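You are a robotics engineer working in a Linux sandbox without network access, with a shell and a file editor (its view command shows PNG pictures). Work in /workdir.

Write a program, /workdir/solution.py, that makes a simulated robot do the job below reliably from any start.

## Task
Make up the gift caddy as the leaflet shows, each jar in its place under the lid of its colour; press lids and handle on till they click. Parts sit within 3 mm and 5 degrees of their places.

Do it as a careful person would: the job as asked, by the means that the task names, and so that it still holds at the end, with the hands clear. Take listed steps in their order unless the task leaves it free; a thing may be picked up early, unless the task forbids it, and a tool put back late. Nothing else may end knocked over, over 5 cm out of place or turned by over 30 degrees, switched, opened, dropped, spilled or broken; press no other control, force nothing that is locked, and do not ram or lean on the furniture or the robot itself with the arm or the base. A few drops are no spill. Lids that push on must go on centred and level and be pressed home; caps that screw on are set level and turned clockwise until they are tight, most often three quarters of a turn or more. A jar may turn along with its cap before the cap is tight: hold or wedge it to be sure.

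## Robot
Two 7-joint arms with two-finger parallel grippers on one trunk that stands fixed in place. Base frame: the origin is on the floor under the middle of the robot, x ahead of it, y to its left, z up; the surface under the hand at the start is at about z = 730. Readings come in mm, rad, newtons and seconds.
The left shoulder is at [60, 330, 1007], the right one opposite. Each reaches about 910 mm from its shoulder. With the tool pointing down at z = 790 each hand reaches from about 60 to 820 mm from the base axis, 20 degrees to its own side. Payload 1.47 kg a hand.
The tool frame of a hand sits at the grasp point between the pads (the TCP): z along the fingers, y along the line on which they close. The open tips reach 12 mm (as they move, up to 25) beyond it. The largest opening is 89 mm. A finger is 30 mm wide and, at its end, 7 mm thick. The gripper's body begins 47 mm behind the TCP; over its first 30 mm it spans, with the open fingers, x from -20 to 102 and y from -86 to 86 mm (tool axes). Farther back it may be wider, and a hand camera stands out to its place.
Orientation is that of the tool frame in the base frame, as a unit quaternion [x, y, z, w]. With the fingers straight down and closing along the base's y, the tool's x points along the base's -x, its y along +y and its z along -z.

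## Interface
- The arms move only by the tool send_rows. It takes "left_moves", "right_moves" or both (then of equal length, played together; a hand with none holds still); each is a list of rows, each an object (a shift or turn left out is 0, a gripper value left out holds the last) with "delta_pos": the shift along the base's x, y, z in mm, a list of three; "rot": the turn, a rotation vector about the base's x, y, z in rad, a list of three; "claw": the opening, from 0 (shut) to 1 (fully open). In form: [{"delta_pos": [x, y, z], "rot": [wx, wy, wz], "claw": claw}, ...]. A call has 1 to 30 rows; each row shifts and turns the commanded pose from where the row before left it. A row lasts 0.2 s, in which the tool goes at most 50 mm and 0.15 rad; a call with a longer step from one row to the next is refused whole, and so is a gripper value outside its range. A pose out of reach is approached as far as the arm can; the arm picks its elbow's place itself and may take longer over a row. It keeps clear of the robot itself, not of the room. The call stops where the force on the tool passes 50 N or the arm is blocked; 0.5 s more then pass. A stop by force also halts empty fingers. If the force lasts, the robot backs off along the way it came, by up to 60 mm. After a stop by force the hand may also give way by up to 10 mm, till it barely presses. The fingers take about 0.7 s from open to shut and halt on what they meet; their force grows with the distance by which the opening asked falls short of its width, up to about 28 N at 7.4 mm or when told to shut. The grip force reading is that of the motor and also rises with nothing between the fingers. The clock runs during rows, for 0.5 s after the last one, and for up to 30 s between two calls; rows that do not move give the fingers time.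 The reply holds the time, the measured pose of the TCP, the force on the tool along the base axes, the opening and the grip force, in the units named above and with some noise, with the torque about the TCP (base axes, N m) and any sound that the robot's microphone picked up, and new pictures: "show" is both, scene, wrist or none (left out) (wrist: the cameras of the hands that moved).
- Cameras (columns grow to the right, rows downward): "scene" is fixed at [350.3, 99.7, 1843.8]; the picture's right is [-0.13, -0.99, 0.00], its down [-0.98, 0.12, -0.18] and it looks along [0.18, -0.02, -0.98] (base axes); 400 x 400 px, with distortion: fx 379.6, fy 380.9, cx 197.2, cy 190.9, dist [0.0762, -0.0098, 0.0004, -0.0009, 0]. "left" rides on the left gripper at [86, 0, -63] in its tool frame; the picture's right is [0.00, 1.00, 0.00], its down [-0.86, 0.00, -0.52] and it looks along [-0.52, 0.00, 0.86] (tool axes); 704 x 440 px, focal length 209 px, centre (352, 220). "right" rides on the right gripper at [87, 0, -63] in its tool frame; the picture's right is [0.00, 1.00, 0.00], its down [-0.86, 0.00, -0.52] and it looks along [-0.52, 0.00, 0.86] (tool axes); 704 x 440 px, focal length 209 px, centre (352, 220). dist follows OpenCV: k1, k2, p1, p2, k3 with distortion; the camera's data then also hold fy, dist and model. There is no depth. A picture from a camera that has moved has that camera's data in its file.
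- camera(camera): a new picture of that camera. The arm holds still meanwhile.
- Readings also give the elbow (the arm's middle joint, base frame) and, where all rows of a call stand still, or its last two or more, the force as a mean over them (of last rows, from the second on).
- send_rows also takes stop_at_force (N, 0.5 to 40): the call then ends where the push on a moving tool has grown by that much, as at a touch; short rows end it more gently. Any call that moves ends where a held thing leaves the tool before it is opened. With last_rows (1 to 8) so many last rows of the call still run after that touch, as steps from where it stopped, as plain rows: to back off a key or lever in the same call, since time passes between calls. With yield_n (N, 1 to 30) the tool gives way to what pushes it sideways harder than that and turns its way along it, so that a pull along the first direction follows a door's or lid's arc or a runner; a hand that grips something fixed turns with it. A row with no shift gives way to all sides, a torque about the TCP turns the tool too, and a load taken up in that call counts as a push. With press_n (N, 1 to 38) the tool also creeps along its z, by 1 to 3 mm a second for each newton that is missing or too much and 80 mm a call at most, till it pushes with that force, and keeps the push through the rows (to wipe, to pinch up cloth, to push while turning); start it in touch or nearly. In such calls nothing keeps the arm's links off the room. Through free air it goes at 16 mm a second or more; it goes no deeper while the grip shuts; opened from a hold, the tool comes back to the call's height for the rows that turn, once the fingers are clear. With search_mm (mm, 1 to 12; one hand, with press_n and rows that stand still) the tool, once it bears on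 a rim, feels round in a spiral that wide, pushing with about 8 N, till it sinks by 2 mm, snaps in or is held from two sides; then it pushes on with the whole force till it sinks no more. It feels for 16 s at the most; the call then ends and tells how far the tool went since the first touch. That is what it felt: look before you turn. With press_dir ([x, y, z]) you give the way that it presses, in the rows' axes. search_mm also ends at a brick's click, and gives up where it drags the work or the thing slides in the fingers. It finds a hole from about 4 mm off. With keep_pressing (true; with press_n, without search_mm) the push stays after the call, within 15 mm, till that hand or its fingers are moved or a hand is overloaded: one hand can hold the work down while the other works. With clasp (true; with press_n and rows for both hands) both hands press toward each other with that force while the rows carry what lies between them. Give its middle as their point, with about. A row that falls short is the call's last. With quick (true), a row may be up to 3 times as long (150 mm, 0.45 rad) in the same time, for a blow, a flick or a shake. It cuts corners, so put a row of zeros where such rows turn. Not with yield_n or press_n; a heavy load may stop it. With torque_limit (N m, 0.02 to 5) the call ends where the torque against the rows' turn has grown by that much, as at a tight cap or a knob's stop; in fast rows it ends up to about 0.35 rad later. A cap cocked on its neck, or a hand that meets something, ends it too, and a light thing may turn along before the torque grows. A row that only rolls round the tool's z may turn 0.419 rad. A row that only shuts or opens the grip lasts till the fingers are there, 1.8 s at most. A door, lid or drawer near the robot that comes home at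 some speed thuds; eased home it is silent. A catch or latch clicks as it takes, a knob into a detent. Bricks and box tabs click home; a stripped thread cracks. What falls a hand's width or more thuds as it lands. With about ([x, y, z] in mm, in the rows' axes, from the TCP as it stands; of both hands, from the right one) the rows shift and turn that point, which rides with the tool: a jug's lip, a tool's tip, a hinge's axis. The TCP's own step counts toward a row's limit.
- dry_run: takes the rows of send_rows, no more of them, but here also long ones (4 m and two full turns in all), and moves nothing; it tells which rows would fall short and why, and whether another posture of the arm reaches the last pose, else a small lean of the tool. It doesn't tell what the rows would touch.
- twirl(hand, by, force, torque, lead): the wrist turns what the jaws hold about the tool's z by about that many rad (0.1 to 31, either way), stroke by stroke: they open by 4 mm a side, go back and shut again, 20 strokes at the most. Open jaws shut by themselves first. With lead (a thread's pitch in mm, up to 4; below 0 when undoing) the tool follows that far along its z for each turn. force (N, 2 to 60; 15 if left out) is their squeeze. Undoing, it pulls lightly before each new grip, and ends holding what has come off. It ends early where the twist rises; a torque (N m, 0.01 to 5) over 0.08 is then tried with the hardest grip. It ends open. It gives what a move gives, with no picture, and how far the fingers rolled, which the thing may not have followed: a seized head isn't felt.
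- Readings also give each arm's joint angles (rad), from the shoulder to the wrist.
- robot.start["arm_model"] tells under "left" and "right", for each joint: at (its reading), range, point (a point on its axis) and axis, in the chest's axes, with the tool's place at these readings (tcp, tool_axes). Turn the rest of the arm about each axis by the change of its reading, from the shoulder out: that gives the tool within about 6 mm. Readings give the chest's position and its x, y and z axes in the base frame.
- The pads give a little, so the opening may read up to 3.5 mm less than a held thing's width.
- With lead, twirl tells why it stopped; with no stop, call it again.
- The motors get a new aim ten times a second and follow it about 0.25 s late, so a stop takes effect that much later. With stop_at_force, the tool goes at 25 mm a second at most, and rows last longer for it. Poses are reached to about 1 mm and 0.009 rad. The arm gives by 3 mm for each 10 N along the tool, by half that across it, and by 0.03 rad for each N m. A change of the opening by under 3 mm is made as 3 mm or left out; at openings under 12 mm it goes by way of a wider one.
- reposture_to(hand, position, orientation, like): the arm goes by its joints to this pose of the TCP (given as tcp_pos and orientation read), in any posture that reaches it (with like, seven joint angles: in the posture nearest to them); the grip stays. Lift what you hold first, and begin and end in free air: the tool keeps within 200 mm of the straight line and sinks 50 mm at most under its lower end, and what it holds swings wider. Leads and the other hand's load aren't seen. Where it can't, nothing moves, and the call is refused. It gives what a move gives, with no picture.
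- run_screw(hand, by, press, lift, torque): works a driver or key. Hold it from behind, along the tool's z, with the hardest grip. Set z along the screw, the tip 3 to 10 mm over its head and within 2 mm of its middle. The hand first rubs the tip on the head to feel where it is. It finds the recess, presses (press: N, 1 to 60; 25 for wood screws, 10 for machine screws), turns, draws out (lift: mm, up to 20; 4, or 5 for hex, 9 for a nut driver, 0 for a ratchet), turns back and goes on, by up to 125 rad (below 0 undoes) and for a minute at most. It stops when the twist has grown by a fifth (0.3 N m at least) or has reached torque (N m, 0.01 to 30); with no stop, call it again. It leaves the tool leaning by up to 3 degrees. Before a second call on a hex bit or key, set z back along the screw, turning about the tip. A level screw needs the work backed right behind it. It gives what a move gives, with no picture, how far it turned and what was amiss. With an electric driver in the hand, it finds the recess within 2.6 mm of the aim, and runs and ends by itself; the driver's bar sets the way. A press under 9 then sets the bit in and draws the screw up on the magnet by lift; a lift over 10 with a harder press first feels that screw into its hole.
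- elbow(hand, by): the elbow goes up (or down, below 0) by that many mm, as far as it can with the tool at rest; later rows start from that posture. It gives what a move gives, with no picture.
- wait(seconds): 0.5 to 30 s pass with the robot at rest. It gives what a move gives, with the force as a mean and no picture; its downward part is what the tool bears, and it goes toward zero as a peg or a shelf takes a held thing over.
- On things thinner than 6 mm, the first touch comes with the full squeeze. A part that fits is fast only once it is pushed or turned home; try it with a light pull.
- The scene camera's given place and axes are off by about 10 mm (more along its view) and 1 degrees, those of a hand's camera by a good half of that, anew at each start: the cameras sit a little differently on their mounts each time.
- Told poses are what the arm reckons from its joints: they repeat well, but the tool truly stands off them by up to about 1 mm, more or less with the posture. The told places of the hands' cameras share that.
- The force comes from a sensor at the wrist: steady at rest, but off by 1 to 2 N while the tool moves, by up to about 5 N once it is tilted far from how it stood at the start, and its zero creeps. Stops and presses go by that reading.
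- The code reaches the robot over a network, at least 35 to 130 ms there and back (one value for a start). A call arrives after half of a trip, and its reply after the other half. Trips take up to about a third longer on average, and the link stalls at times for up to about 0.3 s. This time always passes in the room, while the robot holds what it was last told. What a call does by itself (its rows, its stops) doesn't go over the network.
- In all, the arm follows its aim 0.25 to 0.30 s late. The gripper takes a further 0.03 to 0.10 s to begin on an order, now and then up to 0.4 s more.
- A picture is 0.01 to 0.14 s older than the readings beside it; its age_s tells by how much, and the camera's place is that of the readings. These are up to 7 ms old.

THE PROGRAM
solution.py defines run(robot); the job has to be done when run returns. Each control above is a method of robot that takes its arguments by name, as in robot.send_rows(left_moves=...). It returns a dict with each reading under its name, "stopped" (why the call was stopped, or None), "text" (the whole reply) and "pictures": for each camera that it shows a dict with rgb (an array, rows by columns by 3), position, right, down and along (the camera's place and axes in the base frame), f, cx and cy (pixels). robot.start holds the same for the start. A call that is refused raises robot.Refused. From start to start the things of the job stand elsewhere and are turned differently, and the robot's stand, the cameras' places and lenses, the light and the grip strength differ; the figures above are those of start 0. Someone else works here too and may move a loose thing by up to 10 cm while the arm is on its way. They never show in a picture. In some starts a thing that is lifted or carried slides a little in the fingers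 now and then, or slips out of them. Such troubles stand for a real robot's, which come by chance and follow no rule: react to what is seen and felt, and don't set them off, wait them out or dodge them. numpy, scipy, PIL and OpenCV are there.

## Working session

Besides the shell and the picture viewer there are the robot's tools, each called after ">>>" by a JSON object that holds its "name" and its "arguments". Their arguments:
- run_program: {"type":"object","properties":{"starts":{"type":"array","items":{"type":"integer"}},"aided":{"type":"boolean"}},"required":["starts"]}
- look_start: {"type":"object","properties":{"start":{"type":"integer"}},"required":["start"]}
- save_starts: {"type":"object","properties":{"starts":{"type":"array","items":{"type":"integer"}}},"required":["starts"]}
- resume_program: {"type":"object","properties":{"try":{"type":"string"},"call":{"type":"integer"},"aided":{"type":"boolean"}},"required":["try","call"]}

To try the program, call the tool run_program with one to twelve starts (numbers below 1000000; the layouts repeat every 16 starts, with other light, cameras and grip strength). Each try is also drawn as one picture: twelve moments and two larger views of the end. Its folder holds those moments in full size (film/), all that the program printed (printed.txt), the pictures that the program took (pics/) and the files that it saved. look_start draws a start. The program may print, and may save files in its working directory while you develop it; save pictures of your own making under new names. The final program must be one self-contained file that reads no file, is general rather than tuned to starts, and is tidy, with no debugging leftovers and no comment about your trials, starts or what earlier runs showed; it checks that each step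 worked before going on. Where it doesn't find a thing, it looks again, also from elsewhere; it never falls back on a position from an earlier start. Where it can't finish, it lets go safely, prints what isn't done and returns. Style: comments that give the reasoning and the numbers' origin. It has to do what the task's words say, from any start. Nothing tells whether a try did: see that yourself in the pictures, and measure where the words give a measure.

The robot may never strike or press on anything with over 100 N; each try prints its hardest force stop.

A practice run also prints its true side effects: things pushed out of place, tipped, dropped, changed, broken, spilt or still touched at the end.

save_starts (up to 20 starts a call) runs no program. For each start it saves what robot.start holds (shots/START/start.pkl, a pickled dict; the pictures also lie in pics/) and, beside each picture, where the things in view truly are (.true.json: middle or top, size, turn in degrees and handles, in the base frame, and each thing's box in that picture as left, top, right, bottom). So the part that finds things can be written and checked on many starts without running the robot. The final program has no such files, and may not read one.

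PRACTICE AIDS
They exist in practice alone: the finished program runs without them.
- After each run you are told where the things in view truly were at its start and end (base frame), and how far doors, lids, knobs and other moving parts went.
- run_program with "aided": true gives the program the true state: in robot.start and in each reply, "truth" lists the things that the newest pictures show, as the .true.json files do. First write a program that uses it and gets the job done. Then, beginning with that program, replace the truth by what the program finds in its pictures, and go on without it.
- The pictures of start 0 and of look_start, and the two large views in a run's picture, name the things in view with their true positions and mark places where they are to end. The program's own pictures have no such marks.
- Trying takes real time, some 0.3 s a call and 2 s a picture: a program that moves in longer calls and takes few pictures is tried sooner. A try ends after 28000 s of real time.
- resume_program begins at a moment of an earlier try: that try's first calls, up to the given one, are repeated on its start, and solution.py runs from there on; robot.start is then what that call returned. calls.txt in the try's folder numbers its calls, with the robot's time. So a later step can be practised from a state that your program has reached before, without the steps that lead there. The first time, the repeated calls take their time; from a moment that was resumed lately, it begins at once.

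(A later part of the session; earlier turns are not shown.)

```bash
cd /workdir && sed -n 198,315p src/90_job.py
```

```text
                return True
        return thing in self.dividers and self.shove(thing) or any(
            self.move_aside(part, lambda T: clearance(skin, part.kind.shape.at(T), 100) == 100) for part in near)

    def take_by(self, thing, method, failure):
        """Takes a thing by the choice that the method gives for its pose. Where there is none, the
        thing is first set down where there is one, or else its neighbours are taken away."""
        for _ in range(4):
            choice = method(thing.pose)
            if choice:
                self.take(thing, choice)
                return choice
            if thing.parent in self.arms or not (self.move_aside(thing, method) or self.make_room(thing)):
                break
        raise Impasse(failure)

    def set_upright(self, thing):
        """Takes up a thing that has fallen over. A jar is stood on a bare spot. Anything else stays
        in the hand, for the other one to take it over."""
        failure = f"no hand can set the {thing.name} upright"
        if thing.upright_kind is JARS:
            choice = self.take_by(thing, lambda start: self.choose(
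                thing, start, [spot @ turn for spot in self.free_spots(thing)[:4] for turn in ANY_WAY]), failure)
            return self.set_down(choice.arm, choice.goal, JARS)
        goals = MEETINGS[::12] if thing.kind.is_round else MEETINGS
        givers = [arm for arm in self.arms if self.to_place(thing, goals[0], [self.other(arm)])]
        self.take_by(thing, lambda start: givers and self.choose(thing, start, goals, givers), failure)

    def offer(self, thing):
        """Holds a thing upright in mid-air so that the other hand can take it, and has that one look."""
        giver, grasp = thing.parent, inverse(thing.local)
        self.retire(self.other(giver))
        for _, goal in easiest(giver, MEETINGS, grasp, thing.kind.width, self.obstacles(giver), 12):
            way = self.way_to(giver, goal @ grasp)
            if way:
                self.travel(giver, way)
                if self.to_place(thing, thing.pose):
                    break
        self.refit(thing, [self.look(giver)] + self.watch(self.other(giver), thing), TUMBLING)

    def to_place(self, thing, start, arms=None):
        return self.choose(thing, start, [self.seat_of(thing)], arms, thing.upright_kind)

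    def fetch(self, thing):
        """Takes a thing so that it can go to its place."""
        if thing.kind is not thing.upright_kind and not thing.parent:
            self.set_upright(thing)
        if thing.parent in self.arms:
            self.offer(thing)
        self.take_by(thing, functools.partial(self.to_place, thing), f"no hand can take the {thing.name} to its place")

    def set_down(self, arm, spot, kind):
        """Puts the load on the table, where it is then of that kind."""
        thing = arm.load
        spot = spot @ self.hover(arm, spot, spot[2, 3] - TABLE + 30)
        if self.lower(arm, spot) > 10:
            raise Trouble(f"something is in the way of the {thing.name}")
        self.let_go(arm, None)
        thing.kind = kind
        thing.put(pose((*thing.pose[:2, 3], spot[2, 3]), spot[:3, :3]))
        thing.lost = not self.refit(thing, [self.look(arm)], dict(x=8, y=8, yaw=3))

    def take(self, thing, choice):
        arm, grasp, turn, giver = choice.arm, choice.grasp, choice.turn, self.other(choice.arm)
        kind = thing.upright_kind if giver.load else thing.kind
        if not giver.load:
            self.retire(giver)
        arm.grip(kind.gaps[0])
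        T = thing.pose @ turn @ grasp
        approach = functools.partial(self.way_to, arm, backed(T, RISE), [T], choice.joints)
        way = approach(styles=[True])
        if not way:
            self.retire(arm)
        self.travel(arm, way or approach())
        spans = dict(x=8, y=8) if kind.is_round else dict(x=8, y=6, yaw=2)
        if not self.refit(thing, [self.look(arm)], spans) and not giver.load:
            thing.lost = True
            raise Trouble(f"the {thing.name} has been moved")
        T, above = thing.pose @ turn @ grasp, arm.pose
        arrived = arm.move(backed(T, RISE - 5), backed(T, -kind.sink), step=5, guard=4)
        arrived = arrived or np.linalg.norm((T - arm.pose)[:3, 3]) < 2
        if arrived:
            arm.grip(0)
        if not arrived or abs(arm.opening - kind.width) > min(3.5, kind.width / 2):
            dbg("  no grip", arm.opening, arm.stopped, (T - arm.pose)[:3, 3])
            arm.grip(kind.gaps[0])
            arm.move(above)
            raise Trouble(f"the fingers missed the {thing.name}")
        # The pads centre it between them and square it up; along them it stays where it stood.
        slip = (inverse(arm.pose) @ T)[:3, 3] * (1, 0, 1)
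        if giver.load:
            giver.load = None
            giver.grip(thing.kind.gaps[1])
            giver.move(giver.pose @ pose(-2 * RISE * UP), step=15)
            self.retire(giver)
        elif tilt_of(thing.pose) < 5:
            thing.origin = thing.pose
        thing.parent, thing.local, thing.kind, thing.doubted = arm, pose(slip) @ inverse(grasp), kind, False
        arm.load, arm.clicked = thing, False
        dbg("  gripped", arm.opening, slip, arm.force - arm.idle_force)
        if not kind.is_round and not arm.move(backed(arm.pose, 15), step=5, guard=20):
            dbg("  stuck", arm.force - arm.idle_force)
            self.check_hold(arm)
            self.let_go(arm, None)
            raise Trouble(f"the {thing.name} sticks in its stand")

    def let_go(self, arm, parent):
        thing = arm.load
        thing.put(thing.pose, parent)
        arm.load = None
        arm.grip(thing.kind.gaps[1])
        arm.move(backed(arm.pose, RISE), step=15)

    def hover(self, arm, goal, height, back=0):
        """Brings the load above its goal, its underside at that height over the table and, if
        wished, a little back so that it hides less. Gives the turn of the goal that it chose."""
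        thing = arm.load
        grasp, kind = inverse(thing.local), thing.kind
```

```bash
cd /workdir && cat src/75_table.py src/70_arm.py
```

```text
# ---------------------------------------------------------------- what stands where

# The leaflet's plan of the jars, back row first and from left to right, in the caddy's frame.
CELLS = dict(red=(36, 72), yellow=(36, 0), green=(36, -72), pink=(-36, 72), blue=(-36, 0), orange=(-36, -72))
LID_HOME = 60.0         # a closed lid's underside above the jar's
LIDS_TOP = FLOOR + LID_HOME + LID_HEIGHT
CARD_FALL = 8.0         # the card slides the last mm by itself, where the lids leave no room for a finger
HANDLE_HOME = 10.0

# Where the left camera goes to see the table (place, yaw, tilt, roll); the right one mirrors it.
# The turns about all three axes are what reveals the camera's mount.
SURVEY = [((560, 250, 1090), 0, 30, 0), ((700, 260, 1060), 0, 48, 0), ((620, 100, 1070), -45, 25, 15),
          ((520, 120, 1050), -90, 10, 0), ((560, 330, 1050), 55, 15, -15), ((480, 200, 1080), -20, 38, -18),
          ((600, 60, 1020), -10, 5, 0)]
TOP = (270, -620), (1010, 720)      # the corners of the part of the table that is searched

TUMBLING = dict(x=4, y=4, z=4, roll=8, pitch=4, yaw=4)      # the spans of a fit in all freedoms
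SURE = 0.4              # a fit's support from which on the thing counts as seen


def overviews(arm, offset=(0, 0, 0)):
    """The tool's poses for a look over the table."""
    return [pose(np.add(place, offset) * (1, arm.sign, 1) - axes @ CAMERA_AT, axes) for place, yaw, tilt, roll in SURVEY
            for axes in [tool_axes(arm.sign * yaw, tilt, arm.sign * roll)]]


def search(plan, shape, base, levels, yaws, count):
    """The likeliest poses of a shape, each fitted to the views, with its support."""
    spans = dict(x=5, y=5, yaw=3) if len(yaws) > 1 else dict(x=5, y=5)
    return [fit(shape, T, plan.views, spans) for T in plan.places_for(shape, base, levels, yaws, count)]


class Table:
    """The arms, the kit and all that is in their way."""

    def __init__(self, robot):
        self.robot, self.arms = robot, [Arm(robot, "left"), Arm(robot, "right")]
        self.caddy = Thing("caddy", CADDIES)
        self.dividers = [Thing("long divider", LONG, standing(0, 0, FLOOR, 90), "pale"),
                         Thing("first short divider", SHORT, standing(0, 36, FLOOR), "pale"),
                         Thing("second short divider", SHORT, standing(0, -36, FLOOR), "pale")]
        self.jars = [Thing(f"{colour} jar", JARS, standing(*cell, FLOOR), colour) for colour, cell in CELLS.items()]
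        self.lids = [Thing(f"{jar.colour} lid", LIDS, raised(jar.seat, LID_HOME), jar.colour) for jar in self.jars]
        self.card = Thing("card", CARDS, standing(-78.5, 0, POCKET_FLOOR, -90))
        self.handle = Thing("handle", HANDLES, standing(0, 0, HANDLE_HOME, 90), "red")
        self.parts = [*self.dividers, *self.jars, *self.lids, self.card, self.handle]
        self.fixtures, self.ground = [], []

    def other(self, arm):
        return self.arms[arm is self.arms[0]]

    def solids(self, *but):
        """All that is known to stand there, but for some things and whatever rides with them."""
        things = [thing for thing in [self.caddy] + self.parts
                  if thing.local is not None and thing not in but and thing.parent not in but]
        return self.fixtures + [solid for thing in things for solid in thing.solids()]

    def obstacles(self, arm, *but, other_rests=False):
        return self.solids(arm, *but) + self.other(arm).solids(other_rests) + self.ground

    def look(self, arm):
        return arm.view(arm.picture(), arm.pose, self.other(arm).hand())

    def survey(self):
        """Finds the cameras' mounts and everything on the table; if need be, from more places."""
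        views, points = [], []
        # The left elbow may begin right next to the wall; that way it only draws away from it.
        left = self.arms[0]
        T, joints = left.linkage.leaned(left.joints, 12)
        if joints is not None:
            left.swing(T, joints)
        for arm in self.arms[::-1]:
            arm.swing(arm.rest, arm.rest_joints)
            arm.grip(WIDE_OPEN)
        # What is still faint after a second round will be seen from nearer before it is gripped.
        for offset, least in (((0, 0, 0), SURE + 0.04), ((-70, -30, -20), SURE - 0.06)):
            for arm in self.arms:
                pictures, tools = [], []
                for T in overviews(arm, offset):
                    if any(arm.swing(T, joints) for joints in arm.linkage.postures(T)):
                        pictures.append(arm.picture())
                        tools.append(arm.pose)
                arm.swing(arm.rest, arm.rest_joints)
                arm.mount, seen = calibrate(pictures, tools, arm.mount)
                arm.white = white_of(map(arm.view, pictures, tools))
                points.append(seen)
                views += map(arm.view, pictures, tools)
            plan = Plan(views, *TOP)
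            missing = self.identify(plan, least)
            if not missing:
                self.fixtures += LEAFLET.at(find_leaflet(np.vstack(points), views, self.caddy.pose[:3, 3]))
                self.add_wall(find_wall(plan))
                self.ground = [Clutter(plan, self.solids()), box((200, 1200), (-1500, 1500), (TABLE - 40, TABLE))]
                return
        raise Trouble("can't find the " + ", ".join(missing))

    def add_wall(self, wall):
        self.fixtures.append(wall)
        for arm in self.arms:
            arm.linkage.leftmost = wall.T[1, 3] - wall.half[1] - 170

    def identify(self, plan, least):
        """Finds the kit in a plan of the whole table, and tells what lacks the least support."""
        views, base, missing = plan.views, TABLE + STAND_FLOOR, []
        for thing in self.parts:
            thing.local = None

        def best(name, found):
            T, support = max(found, key=lambda pair: pair[1], default=(pose(), 0))
            dbg(name, T[:3, 3], round(yaw_of(T), 1), round(support, 2))
            if support < least:
                missing.append(name)
            return T

        self.caddy.put(CADDIES.right_way(best("caddy", search(plan, CADDY, TABLE, (RIM,), range(0, 180, 3), 3)), views))
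        # A flat part alone looks like any straight edge, so each is searched for with its stand.
        filled = sum((shape.moved(slot) for shape, slot in RACK_SLOTS), RACK)
        rack = best("dividers", search(plan, filled, base, (40, -2), range(0, 360, 3), 3))
        for divider, (shape, slot) in zip(self.dividers, RACK_SLOTS):
            divider.put(fit(shape, rack @ slot, views, dict(x=8, y=2, yaw=1))[0])
        self.handle.put(best("handle", search(plan, HANDLE + HANDLE_STAND, base, (BAR, 35.5, -2), range(0, 180, 3), 3)))
        self.fixtures = RACK.at(rack) + HANDLE_STAND.at(self.handle.pose)
        # The card has play in its stand, so it is fitted once more by itself.
        stands = search(plan, CARD + CARD_STAND, base, (68, 14.5, -4), range(0, 180, 6), 12)
        card = best("card", [fit(CARD, T, views, dict(x=3, y=3), CARD_STAND.at(T)) for T, _ in stands if self.has_room(CARD, T)])
        self.card.put(CARDS.right_way(card, views))
        self.fixtures += CARD_STAND.at(card)
        for things in (self.jars, self.lids):
            kind = things[0].kind
            found = [T for T, support in search(plan, kind.shape, TABLE, kind.levels, (0,), 16)
                     if support > least and self.has_room(kind.shape, T)]
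            tints = [tint_at(kind.paint, T, views, kind.shape.at(T)) for T in found]
            errors = np.array([[mismatch(tint, thing.colour) for tint in tints] for thing in things])
            named = {i: j for i, j in zip(*linear_sum_assignment(errors)) if errors[i, j] < 1}
            for i, thing in enumerate(things):
                if i in named:
                    thing.put(found[named[i]])
                else:
                    missing.append(thing.name)
            dbg([(thing.colour, *thing.pose[:2, 3].round().astype(int).tolist()) for thing in things if thing.local is not None])
        return missing

    def fitted(self, thing, views, spans, frame=None, guess=None, kind=None):
        """A thing's pose as new views show it, and its support. The fit starts from its known pose
        and the spans count in a level frame there, unless others are given."""
        guess = thing.pose if guess is None else guess
        frame = standing(*guess[:3, 3], yaw_of(guess)) if frame is None else frame
        local = inverse(frame) @ guess
        riders = [solid for part in self.parts if part.parent is thing for solid in part.kind.shape.at(guess @ part.local)]
        T, support = fit((kind or thing.kind).shape.moved(local), frame, views, spans, self.solids(thing) + riders)
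        return T @ local, support

    def refit(self, thing, views, spans):
        """Corrects a thing's pose from new views, and tells whether they bear it out."""
        T, support = self.fitted(thing, views, spans)
        dbg(f"  fit {thing.name}: {support:.2f}", (T - thing.pose)[:3, 3], np.degrees(turn_between(thing.pose, T)), truth=(thing, T))
        # Faint edges, such as a clear jar's from above, will do if they are just where expected.
        seen = support > thing.kind.faintest and (support > SURE or np.linalg.norm((T - thing.pose)[:3, 3]) < 2)
        if seen:
            thing.put(T, thing.parent)
        return seen

    def has_room(self, shape, T, *but):
        """Whether a shape at T rests on something and is a thing of its own, not some known thing
        seen again: a clear jar's foot looks much like a lid, and the caddy's wall like a divider."""
        points = carry(T, shape.skin[:, :3])
        gaps = np.min([solid.distance(points) for solid in self.solids(*but)], axis=0)
        height = points[:, 2].min() - TABLE
        return np.median(gaps) > 5 and height > -12 and min(gaps.min(), height) < 10

    def has_colour(self, thing, kind, T, views):
        """Whether the views show a thing's colour where they would if it stood at T."""
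        return mismatch(tint_at(kind.paint, T, views, kind.shape.at(T) + self.solids(thing)), thing.colour) < 1

    def sightings(self, thing, views, guesses, spans, astray):
        """Support and pose for those guesses at a thing that the views bear out."""
        def possible(T):
            return (not thing.colour or self.has_colour(thing, kind, T, views)) and self.has_room(kind.shape, T, thing, *astray)

        for T in guesses:
            kind = thing.upright_kind.when(T)
            if possible(T):
                for _ in range(2):
                    T, support = self.fitted(thing, views, spans, T @ pose(kind.shape.edges[:, :3].mean(axis=0)), T, kind)
                dbg("  candidate", thing.name, T[:3, 3], T[:3, 2], round(support, 2), truth=(thing, T))
                if support > SURE and possible(T):
                    yield support, kind.right_way(T, views)

    def standing_still(self, thing, plan, astray):
        """The sightings of a thing that has only been moved."""
        kind, base = thing.upright_kind, (thing.pose if thing.origin is None else thing.origin)[2, 3]
        guesses = plan.places_for(kind.shape, base, kind.levels, (0,) if kind.is_round else range(0, 180, 3), 40)
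        return list(self.sightings(thing, plan.views, guesses, dict(x=6, y=6, yaw=4), astray))

    def tumbled(self, thing, plan, astray):
        """The sightings of a thing that may have fallen in any way. Since these fits are free to
        tilt, they count a little less, and less still where they leave some of the colour uncovered."""
        # The crackers in the jars, and the yellow lid where it shines, are as pale as the dividers.
        alike = [carry(part.pose, part.kind.shape.skin[:, :3]) for part in self.parts if part is not thing
                 and (part.colour == thing.colour or thing in self.dividers and (part in self.jars or part.colour == "yellow"))]
        outline = Silhouette(thing.kind.paint, thing.colour, plan.views, self.solids(thing, *astray), alike)
        guesses = outline.search(plan.corner, plan.places[-1, -1])
        most = max(1e-6, outline.score(guesses[0]))
        dbg("  scores", np.round([100 * outline.score(T) / most for T in guesses]))
        # The colour doesn't tell up from down, nor where the handle's legs are. A jar won't land on its mouth.
        rolls = range(0, 360, 10) if thing is self.handle else (0, 180)
        guesses = [T @ swung(X, roll, outline.middle) for T in guesses[:12 // len(rolls) or 1] for roll in rolls]
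        guesses = [T for T in guesses if thing not in self.jars or tilt_of(T) < 135]
        return [(support - 1.08 + outline.score(T) / most, T)
                for support, T in self.sightings(thing, plan.views, guesses, TUMBLING, astray)]

    def locate(self, thing, plan, *astray):
        """Finds a thing in a plan, and tells whether it did."""
        found = [] if thing in self.dividers else self.standing_still(thing, plan, astray)
        if thing.colour and not any(merit > SURE + 0.15 for merit, _ in found):
            found += self.tumbled(thing, plan, astray)
        dbg("  merits", sorted(round(merit, 2) for merit, _ in found))
        if found:
            T = max(found, key=lambda seen: seen[0])[1]
            thing.kind = thing.upright_kind.when(T)
            thing.put(T)
        return bool(found)


# ---------------------------------------------------------------- one arm

class Trouble(Exception):
    """A step did not work out."""


class Impasse(Trouble):
    """A step can't be done, so that trying it again is of no use."""


class Arm:
    """Moves one arm and keeps its latest readings. Every move starts from the measured pose, so
    what a stop or a sagging load did to the commanded pose never adds up."""

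    FARTHEST, NEAREST = 637.0, 215.0     # shoulder to wrist, with some bend left in the elbow

    def __init__(self, robot, side):
        self.robot, self.side, self.sign = robot, side, 1 if side == "left" else -1
        self.linkage = Linkage(robot.start, side)
        self.rest = pose((350, self.sign * 320, 980), tool_axes(0, 10))
        self.rest_joints = next(self.linkage.postures(self.rest))
        self.load, self.clicked, self.white = None, False, None
        self.read(robot.start)
        self.idle_force = self.force
        told = robot.start["pictures"][side]
        axes = Rotation.from_matrix(np.c_[told["right"], told["down"], told["along"]]).as_matrix()
        self.mount = inverse(self.pose) @ pose(told["position"], axes)

    def read(self, reply):
        own = {key[len(self.side) + 1:]: value for key, value in reply.items() if key.startswith(self.side + "_")}
        self.pose = pose(own["tcp_pos"], Rotation.from_quat(own["orientation"]).as_matrix())
        self.force, self.joints = np.array(own["force"]), np.array(own["joint angles"])
        self.opening, self.stopped = own["opening"], reply["stopped"]
        self.clicked |= "snap" in (reply.get("heard") or "")

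    def send(self, rows, **options):
        for first in range(0, len(rows), 30):
            reply = self.robot.send_rows(**{self.side + "_moves": rows[first:first + 30]}, **options)
            self.read(reply)
            if self.stopped:
                break
        return reply

    def move(self, *goals, step=35.0, guard=None):
        """Goes straight from pose to pose, `step` mm a row; with a guard (N) only until it feels
        that much. Tells whether it went the whole way."""
        if all(steps_between(self.pose, goal, 2.5) == 1 for goal in goals) and not guard:
            return True
        rows = []
        for A, B in zip((self.pose, *goals), goals):
            count = steps_between(A, B, step)
            rows += [dict(delta_pos=list((B - A)[:3, 3] / count), rot=list(turn_between(A, B) / count))] * count
        self.send(rows, **({"stop_at_force": guard} if guard else {}))
        return not self.stopped

    def swing(self, goal, joints):
        """Goes by the joints, which also puts the elbow in its place. Tells whether it got there."""
        try:
            self.read(self.robot.reposture_to(hand=self.side, position=list(goal[:3, 3]), like=list(joints),
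                                              orientation=list(Rotation.from_matrix(goal[:3, :3]).as_quat())))
        except self.robot.Refused:
            return False
        return not self.stopped

    def grip(self, opening):
        if abs(opening - self.opening) > 1.5:
            self.send([dict(claw=min(1.0, opening / WIDE_OPEN))])

    def press(self, most, deepest):
        """Pushes straight down until it hears a click (True), or feels `most` N or has sunk by
        `deepest` mm (False), and eases off again.

        The arm gives about 1 mm for each newton, mostly at its shoulder. So the push is made as a
        turn about the shoulder, and what still pulls sideways is taken out from step to step;
        otherwise the hand would drag the work along."""
        anchor, lever = self.pose, self.pose[:3, 3] - self.linkage.shoulder
        turn = 3.5 * np.cross(UP, lever) / (lever[:2] @ lever[:2])
        total = np.r_[-(self.force - self.idle_force)[2] * UP, 0, 0, 0]
        while not self.clicked and total[2] > -2 * most - deepest:
            push, off = self.force - self.idle_force, (anchor - self.pose)[:3, 3]
            if push[2] > most or off[2] > deepest:
                break
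            shift = np.cross(turn, lever) + (0.7 * off + 0.12 * push) * (1, 1, 0)
            self.send([dict(delta_pos=list(shift), rot=list(turn))])
            total += np.r_[shift, turn]
            dbg("   press", self.force - self.idle_force, (self.pose - anchor)[:3, 3], self.clicked)
            if self.stopped:
                return self.clicked     # a stop eases off by itself
        # The hand stays as deep as it has sunk, or it would lift the work.
        total[2] += max(0, (anchor - self.pose)[2, 3] - 1)
        self.send([dict(delta_pos=list(-total[:3] / 4), rot=list(-total[3:] / 4))] * 4)
        return self.clicked

    def picture(self):
        # A picture is up to 0.14 s older than its readings, so the hand first comes to rest.
        reply = self.send([dict(delta_pos=[0, 0, 0])] * 2, show="wrist")
        self.idle_force = self.force
        return reply["pictures"][self.side]

    def view(self, picture, tool, hidden_by=()):
        own = [solid.placed(tool) for solid in fingers(self.opening) + HAND_BODY[:1]]
        return View(picture, tool @ self.mount, own + list(hidden_by), self.white)

    def reaches(self, T, spare=0):
        return self.NEAREST + spare < self.linkage.stretch(T) < self.FARTHEST - spare

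    def bearing(self, place):
        """The direction (degrees) from the shoulder to a place."""
        out = place - self.linkage.shoulder
        return np.degrees(np.arctan2(out[1], out[0]))

    def bends(self, joints):
        """The arm's course from shoulder to hand as rows of point and radius, as the cameras see
        it. The housings of elbow and wrist stand out along their axes, to the arm's own side."""
        T, points, axes = self.linkage.forward(joints)
        elbow, wrist, out = points[3], points[5], self.sign * axes
        forearm = out[4] * np.sign(out[4] @ (wrist - elbow))
        return np.array([(*points[1], 62), (*elbow, 60), (*(elbow + 78 * out[3]), 66),
                         (*(wrist - 275 * forearm + 65 * out[3]), 48), (*(wrist - 250 * forearm), 48),
                         (*(wrist - 165 * forearm), 42), (*(wrist + 62 * out[5]), 42), (*wrist, 44),
                         (*carry(T, -self.linkage.wrist_back * UP), 44), (*carry(T, -170 * UP), 44)])

    def links(self, joints):
        """The arm as a string of balls, no more than 35 mm apart."""
        bends = self.bends(joints)
        return np.vstack([np.linspace(a, b, int(np.linalg.norm(b - a) / 35) + 2) for a, b in zip(bends, bends[1:])])

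    def hand(self, T=None):
        return [solid.placed(self.pose if T is None else T) for solid in fingers(self.opening) + HAND_BODY + [HAND_CAMERA]]

    def solids(self, at_rest=False):
        T, joints = (self.rest, self.rest_joints) if at_rest else (self.pose, self.joints)
        bends = self.bends(joints)
        return self.hand(T) + [tube(a[3] + 10, a[:3], b[:3]) for a, b in zip(bends, bends[1:])]

    def skin(self, slide=0):
        """The hand with what it holds, in the tool frame; the load also as if it had slid down."""
        held = [carry(inverse(self.pose) @ raised(self.load.pose, -by), self.load.kind.shape.skin)
                for by in {0, slide} if self.load]
        return np.vstack([hand_skin(round(self.opening))] + held)
```

```bash
cd /workdir && cat src/62_reading.py src/65_things.py
```

```text
# ---------------------------------------------------------------- reading the pictures

# For each colour, with the table taken as white: its hue in degrees (red 0, green 120), how far that
# may be off, and the saturation that sets it apart from the wood. The dividers' pale wood has a hue
# of 36, more where it is overexposed; the caddy's dark wood has 26.
COLOURS = dict(red=(1, 20, 0.4), orange=(23, 20, 0.6), yellow=(50, 20, 0.55), green=(124, 20, 0.2),
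               blue=(-140, 20, 0.2), pink=(-28, 20, 0.2), pale=(48, 17, 0.13))


def white_of(views):
    """The colour of the table, which is mostly bare, in the view where it is least shaded."""
    spots = np.array(list(itertools.product(range(330, 850, 20), range(-450, 450, 20), [TABLE])))
    return max((np.median(lookup(view.smooth, view.project(spots[view.shows(spots)])), axis=0) for view in views), key=sum)


def tint(colours):
    """Colours as complex numbers: the angle is the hue, the size the saturation."""
    return colours @ np.exp(2j * np.pi / 3 * np.arange(3)) / (colours.max(axis=-1) + 1e-6)


def tint_at(paint, T, views, solids):
    """The prevailing tint of a thing's paint at T; a patch counts only in the views that see it,
    and not just edge-on."""
    points, facing = carry(T, paint[:, :3]), unit(paint[:, 3:]) @ T[:3, :3].T
    tints = np.concatenate([
        tint(lookup(view.smooth, view.project(points)) / view.white)[
            view.shows(points, solids) & ((unit(view.eye - points) * facing).sum(axis=1) > 0.2)] for view in views])
    return np.median(tints.real) + 1j * np.median(tints.imag) if len(tints) else 0j


def mismatch(found, colour):
    """Below 1 if a tint passes for that colour; a nearly grey one passes for none."""
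    hue, slack, _ = COLOURS[colour]
    return abs(wrapped(np.degrees(np.angle(found)) - hue)) / slack + 4 * (abs(found) < 0.14)


class Silhouette:
    """Tells where a thing of one colour lies, however it has fallen: where its paint covers the most
    pixels of that colour in the views, and the fewest others that no known solid accounts for. The
    colour doesn't count where it may be that of another thing (each given by its points)."""

    def __init__(self, paint, colour, views, solids, alike):
        self.middle = paint[:, :3].mean(axis=0)
        self.rng, self.views, self.maps = np.random.default_rng(0), views, []
        self.paint = self.rng.permutation(paint - (*self.middle, 0, 0, 0)).astype(np.float32)
        for view in views:
            tints = tint(cv2.GaussianBlur(view.smooth, (0, 0), 0.6) / view.white)
            has = (mismatch(tints, colour) < 1) & (np.abs(tints) > COLOURS[colour][2])
            own = np.ones(has.shape, np.float32)
            for points in alike:
                cv2.fillConvexPoly(own, cv2.convexHull(view.project(points).clip(-2000, 2000).astype(np.int32)), 0)
            self.maps.append(np.dstack([has * cv2.erode(own, None) * view.clear, ~has, view.depths(solids) * view.clear]))

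    def covers(self, places, turns, blur=0.5, patches=None):
        """The score of each pose of the thing's middle. On blurred pictures a thin thing would drown
        in its surroundings, so these count the less against it."""
        points, facing = (self.paint[:patches, i:i + 3] @ turns.as_matrix().swapaxes(1, 2) for i in (0, 3))
        places[:, 2] = np.maximum(places[:, 2], TABLE - points[..., 2].min(axis=1))
        points, total = points + places[:, None], 0
        for view, layers in zip(self.views, self.maps):
            layers = np.dstack([cv2.GaussianBlur(layers[..., :2], (0, 0), blur), layers[..., 2]])
            pro, contra, depths = lookup(layers, view.project(points)).transpose(2, 0, 1)
            sight = view.eye - points
            far = np.linalg.norm(sight, axis=2)
            votes = pro - contra / (1 + blur) * (far < depths + 3)
            total += (votes * (facing * sight).sum(axis=2).clip(0) / far ** 3).sum(axis=1)
        return total

    def score(self, T):
        return self.covers(carry(T, [self.middle]), Rotation.from_matrix([T[:3, :3]]))[0]

    def search(self, low, high):
        """The best poses over a part of the table. Random poses climb by random steps, at first on
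        blurred pictures and with few patches; the steps shrink, and the worse poses drop out."""
        spots = self.rng.uniform((*low, TABLE), (*high, TABLE + 100), (int(np.prod(np.subtract(high, low))), 3))
        likely = sum(lookup(layers[..., 0], view.project(spots)) for view, layers in zip(self.views, self.maps))
        places, turns = spots[np.argsort(-likely)[:4000]], Rotation.random(4000, self.rng)
        keep, levers = np.argsort(-self.covers(places, turns, 5, 80)), self.paint[:, :3].std(axis=0) @ (1 - np.eye(3))
        for count, reach in zip(np.geomspace(120, 6, 24).astype(int), np.geomspace(20, 2, 24)):
            tries = np.repeat(keep[:count], 32)
            # Each pose also competes as it is.
            steps = self.rng.normal(size=(len(tries), 6)) * reach * self.rng.random((len(tries), 6)) ** 2
            steps[::32] = 0
            turns = turns[tries]
            places, turns = places[tries] + turns.apply(steps[:, :3]), turns * Rotation.from_rotvec(steps[:, 3:] / levers)
            scores = self.covers(places, turns, reach / 4, 9000 // count).reshape(count, -1)
            keep = (32 * np.arange(count) + scores.argmax(axis=1))[np.argsort(-scores.max(axis=1))]
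        return [pose(places[i] - turns[i].apply(self.middle), turns[i].as_matrix()) for i in keep]


def pocket_sign(T, views):
    """Above 0 if the caddy at T has its pocket on its -x side, where it breaks the even look of
    the wall's foot (by 30 % and more; shadows alone make 10 %). 0 if that side is not in view."""
    spots = carry(T, list(itertools.product((-79, -82.5, -85), (-80, -60, 60, 80, -25, -8, 8, 25), [20])))
    changes = []
    for view in views:
        if view.shows(spots, CADDY.at(T)).all():
            beside, pocket = lookup(view.smooth, view.project(spots)).reshape(3, 2, 4, 3).mean(axis=2).swapaxes(0, 1)
            changes.append(np.linalg.norm(pocket - beside) / np.linalg.norm(beside) - 0.2)
    return np.median(changes) if changes else 0.0


def pattern_sign(spots, facing, views):
    """Above 0 if a patch shows a pattern: its brightness then varies by over 10 %, that of a plain
    one by under 5 %. 0 if it is not in view."""
    greys = [lookup(view.smooth, view.project(spots)).sum(axis=1) for view in views
             if unit(view.eye - spots[0]) @ facing > 0.25 and view.shows(spots).all()]
    return np.median([grey.std() / grey.mean() - 0.07 for grey in greys]) if greys else 0.0


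def print_sign(T, views):
    """Above 0 if the card at T has its print on its -y face."""
    return pattern_sign(carry(T, list(itertools.product(range(-28, 29, 2), [-2], range(22, 62, 2)))), -T[:3, 1], views)


def notch_sign(shape, T, views):
    """The higher, the better the views bear out a divider with its notches where T has them."""
    return fit(shape, T, views, dict(x=0.5))[1]


def foot_sign(T, views):
    """Above 0 if a lying jar's foot is where T has it; the crackers show through it."""
    return pattern_sign(carry(T, list(itertools.product([0], range(-20, 21, 2), range(4, 16, 2)))), UP, views)


def find_leaflet(points, views, near):
    """The leaflet's pose: the steep plane that holds most of the room's points around `near`."""
    points = points[(points[:, 2] > TABLE + 35) & (np.linalg.norm(points[:, :2] - near[:2], axis=1) < 380)]
    a, b, c = points[np.random.default_rng(0).integers(len(points), size=(3, 400))]
    normals = unit(np.cross(b - a, c - a))
    close = np.abs(normals @ points.T - (normals * a).sum(axis=1, keepdims=True)) < 4
    steep = np.linalg.norm(normals[:, :2], axis=1) > 0.7
    points = points[close[np.argmax(close.sum(axis=1) * steep)]]
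    middle = points.mean(axis=0)
    back = np.linalg.svd(points - middle, full_matrices=False)[2][2]
    back = back * np.sign(back[0])
    across = unit(np.cross(back, UP))
    rising = np.cross(across, back)
    foot = middle - rising * (middle[2] - TABLE) / rising[2]
    foot = foot + across * np.mean(np.percentile((points - foot) @ across, (2, 98)))
    return fit(LEAFLET, pose(foot, np.c_[across, back, rising]), views, dict(x=70))[0]


def find_wall(plan):
    """The wall, which stands just beyond the long straight edge of the table on the left."""
    along_x = plan.edges(TABLE).real.mean(axis=1) * (plan.places[:, 0, 1] > 400)
    edge = plan.places[np.argmax(along_x), 0, 1] if along_x.max() > 0.25 else plan.places[-1, 0, 1]
    return box((-500, 1500), (edge + 18, edge + 300), (0, 2000))


class Clutter:
    """Whatever else lies on the table: the places where no view sees the bare top though no known
    thing hides it. It serves as a solid of a finger's length in height."""

    T, reach, TOP = pose(), np.inf, TABLE + 45

    def __init__(self, plan, known):
        bare = np.zeros(plan.size[::-1], bool)
        for view in plan.views:
            colours, weight = plan.laid(view, TABLE)
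            colours = colours / view.white
            bare |= (weight > 0.05) & (np.abs(tint(colours)) < 0.15) & (colours.max(axis=2) > 0.33)
        spots = np.c_[plan.places[~bare], np.full((~bare).sum(), TABLE + 2)]
        hidden = ~np.any([view.shows(spots, known) for view in plan.views], axis=0)
        bare[~bare] = hidden | (np.min([solid.distance(spots) for solid in known], axis=0) < 8)
        bare = cv2.morphologyEx(bare.astype(np.uint8), cv2.MORPH_CLOSE, np.ones((3, 3)))
        self.corner, self.room = plan.corner, cv2.distanceTransform(bare, cv2.DIST_L2, 5) * plan.CELL

    def distance(self, points):
        return np.hypot(lookup(self.room, (points[:, :2] - self.corner) / Plan.CELL), np.maximum(points[:, 2] - self.TOP, 0))


# ---------------------------------------------------------------- kinds of things

@dataclasses.dataclass
class Kind:
    shape: Shape
    levels: tuple               # heights of the level edges by which it is searched for
    width: int                  # between the pads
    gaps: tuple = ()            # the opening to come with, and the one to let go with
    grasps: list = ()           # the tool's poses in its frame
    turns: list = (pose(),)     # the turns that leave it the same
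    leans: list = (pose(),)     # how it may give way when it is gripped
    half: float = 0.0           # of a flat part: half its length
    paint: np.ndarray = None    # the patches that show its colour
    faintest: float = 0.25      # the least support with which it counts as seen, just where it is expected
    sign: object = None         # tells from the views if a pose is right, rather than that pose flipped
    flip: np.ndarray = None
    fallen: "Kind" = None       # what it is when it has fallen over
    lies: np.ndarray = None     # of a fallen kind: its axes when it lies flat
    rolls: tuple = (0, 180)     # of a fallen kind: the turns about its own z (degrees) that leave it the same
    sink: float = 0.0           # how far the tips press on beyond the grasp, to feel the table

    @property
    def is_round(self):
        return len(self.turns) > 2

    def when(self, T):
        """The kind that it is in this pose."""
        return self.fallen if self.fallen and tilt_of(T) > 42 else self

    def as_gripped(self, T):
        """The poses that it may take as the pads close on it; if it leans, they also straighten it."""
        ways = [T @ lean for lean in self.leans]
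        if self.lies is None and tilt_of(T) > 8:
            axis, pivot = unit(np.cross(T[:3, 2], UP)), carry(T, 0.75 * self.levels[0] * UP)
            ways += [swung(axis, share * min(tilt_of(T), 30), pivot) @ T for share in (0.5, 1)]
        return ways

    def face_up(self, T):
        """Of the poses in which a fallen thing is the same, the one that its grasps are meant for."""
        if self.lies is None:
            return T
        return max((T @ standing(0, 0, 0, roll) for roll in self.rolls), key=lambda T: T[2, :3] @ self.lies[2])

    def right_way(self, T, views):
        if not self.sign:
            return self.face_up(T)
        return max(self.face_up(T), self.face_up(T @ self.flip), key=lambda T: self.sign(T, views))


ANY_WAY = [standing(0, 0, 0, yaw) for yaw in range(-180, 180, 15)]
ROUND_TILTS = (-16, -8, 0, 8, 15, 22, 30, 38, 46, 53, 60)
BOTH_WAYS = [pose(), standing(0, 0, 0, 180)]


def pinches(offsets, levels, tilts, width, yaws=(0,)):
    return [pinch(x, level, yaw, tilt, width) for x, level, tilt, yaw in itertools.product(offsets, levels, tilts, yaws)]


# The fingers lean to reach far. On a jar they stay 2 mm above the caddy's rim, on a lid 2 mm above
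# the table. A short divider is taken beside its middle, where the long one will cross it; the card
# near an end, so that the finger behind it finds room between two lids.
JARS = Kind(JAR, (JAR_HEIGHT, *BAND), 54, (78, 64), pinches([0], [RIM - FLOOR + 2], (*ROUND_TILTS, 67), 54),
            ANY_WAY, paint=cylinder(JAR_RADIUS + 0.3, *BAND).coat(4, (0, 1)))
LIDS = Kind(LID, (12.8,), 58, (80, 68), pinches([0], [2], ROUND_TILTS, 58),
            ANY_WAY, paint=cylinder(28.5, 0, LID_HEIGHT).coat(4))
LONG, SHORT = (
    Kind(shape, (40,), 4, (28, 20), pinches(offsets, (10, 20), (0, 12, 24, 36, 46), 4), BOTH_WAYS, half=half,
         paint=shape.solids[0].coat(4))
    for shape, offsets, half in ((LONG_DIVIDER, (0, -58, 58), 105), (SHORT_DIVIDER, (-26, 26), 69)))
CARDS = Kind(CARD, (68,), 3, (24, 13), pinches((-28, 28), [58], (0,), 3, (0, 180)),
             leans=[swung(X, lean, 63 * UP) for lean in (0, -6, -10, -13, 6, 10, 13)], half=35,
             sign=print_sign, flip=BOTH_WAYS[1])
HANDLES = Kind(HANDLE, (BAR,), 16, (50, 40), pinches((0, -25), [BAR - 19], (0, 15, 30, 45, 55, 65, 72), 16), BOTH_WAYS, half=123,
               paint=HANDLE.solids[-1].coat(4))
CADDIES = Kind(CADDY, (RIM,), 6, (30, 26), [standing(0, 0, 0, yaw) @ pose(109 * Y) @ grasp for yaw in (0, 180)
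                                            for grasp in pinches((-34, 34), [18], (-8, -4, 0, 4, 8), 6, (0, 180))], half=134,
               faintest=0.45, sign=pocket_sign, flip=BOTH_WAYS[1])


def can_fall(kind, lies, where, grasps, **changes):
    """Tells how a kind is taken when it has fallen over; the grasps count from a height on its own axis."""
    kind.fallen = dataclasses.replace(kind, **dict(
        dict(lies=lies, levels=(), turns=[pose()], grasps=[pose(where * UP, lies.T) @ grasp for grasp in grasps]), **changes))


def edge_pinches(inner, outer):
    """Grasps across a divider's long edges, beside where the other hand will take it over. They are
    also rolled, for one that lies aslant; toward its top edge only at an end and with the camera
    outward, or the other hand would find no room."""
    return [pose(axes=spin(X, roll)) @ pinch(x, level - 20 * np.sin(np.radians(abs(roll))), yaw, 0, 40)
            for roll, level in itertools.product((0, -14, 14, -28, 28), (-0.8, 0.5))
            for x, yaw in itertools.product((-outer, -inner, inner, outer), (0, 180))
            if roll <= 0 or x == (-outer if yaw else outer)]


# An edge pinch would buckle the card, so the card is taken up only where it still stands or leans.
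for divider, offsets in ((LONG, (42, 88)), (SHORT, (20, 52))):
    can_fall(divider, spin(X, 90), 20, edge_pinches(*offsets), width=40, gaps=(53, 53), sink=2.5,
             flip=swung(X, 180, 20 * UP), sign=functools.partial(notch_sign, divider.shape))
can_fall(HANDLES, spin(X, 90), BAR, pinches((-25, 25), [-5], (0, 15, 30), 16, (0, 180)), gaps=(36, 36))
can_fall(JARS, spin(Y, 90), 38, pinches((0, -12), [-15], (0, -10, -20, -32, -44, 15, 30), 54, (0, 180)), shape=LYING_JAR, gaps=(74, 68),
         rolls=range(360), sign=foot_sign, flip=swung(X, 180, np.mean(BAND) * UP))
can_fall(LIDS, spin(X, 180), LID_HEIGHT, pinches([0], [2], (38, 50, 62), 58), turns=ANY_WAY)


class Thing:
    """A part of the kit. It stands by itself, or rides with a parent: a hand, the caddy, a jar."""

    def __init__(self, name, kind, seat=None, colour=None):
        self.name, self.seat, self.colour = name, seat, colour
        self.kind = self.upright_kind = kind
        self.parent, self.local, self.origin = None, None, None
        self.lost = self.doubted = self.done = False

    @property
    def pose(self):
        return self.parent.pose @ self.local if self.parent else self.local

    def put(self, T, parent=None):
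        self.parent, self.local = parent, inverse(parent.pose) @ T if parent else T

    def solids(self):
        return self.kind.shape.at(self.pose)
```

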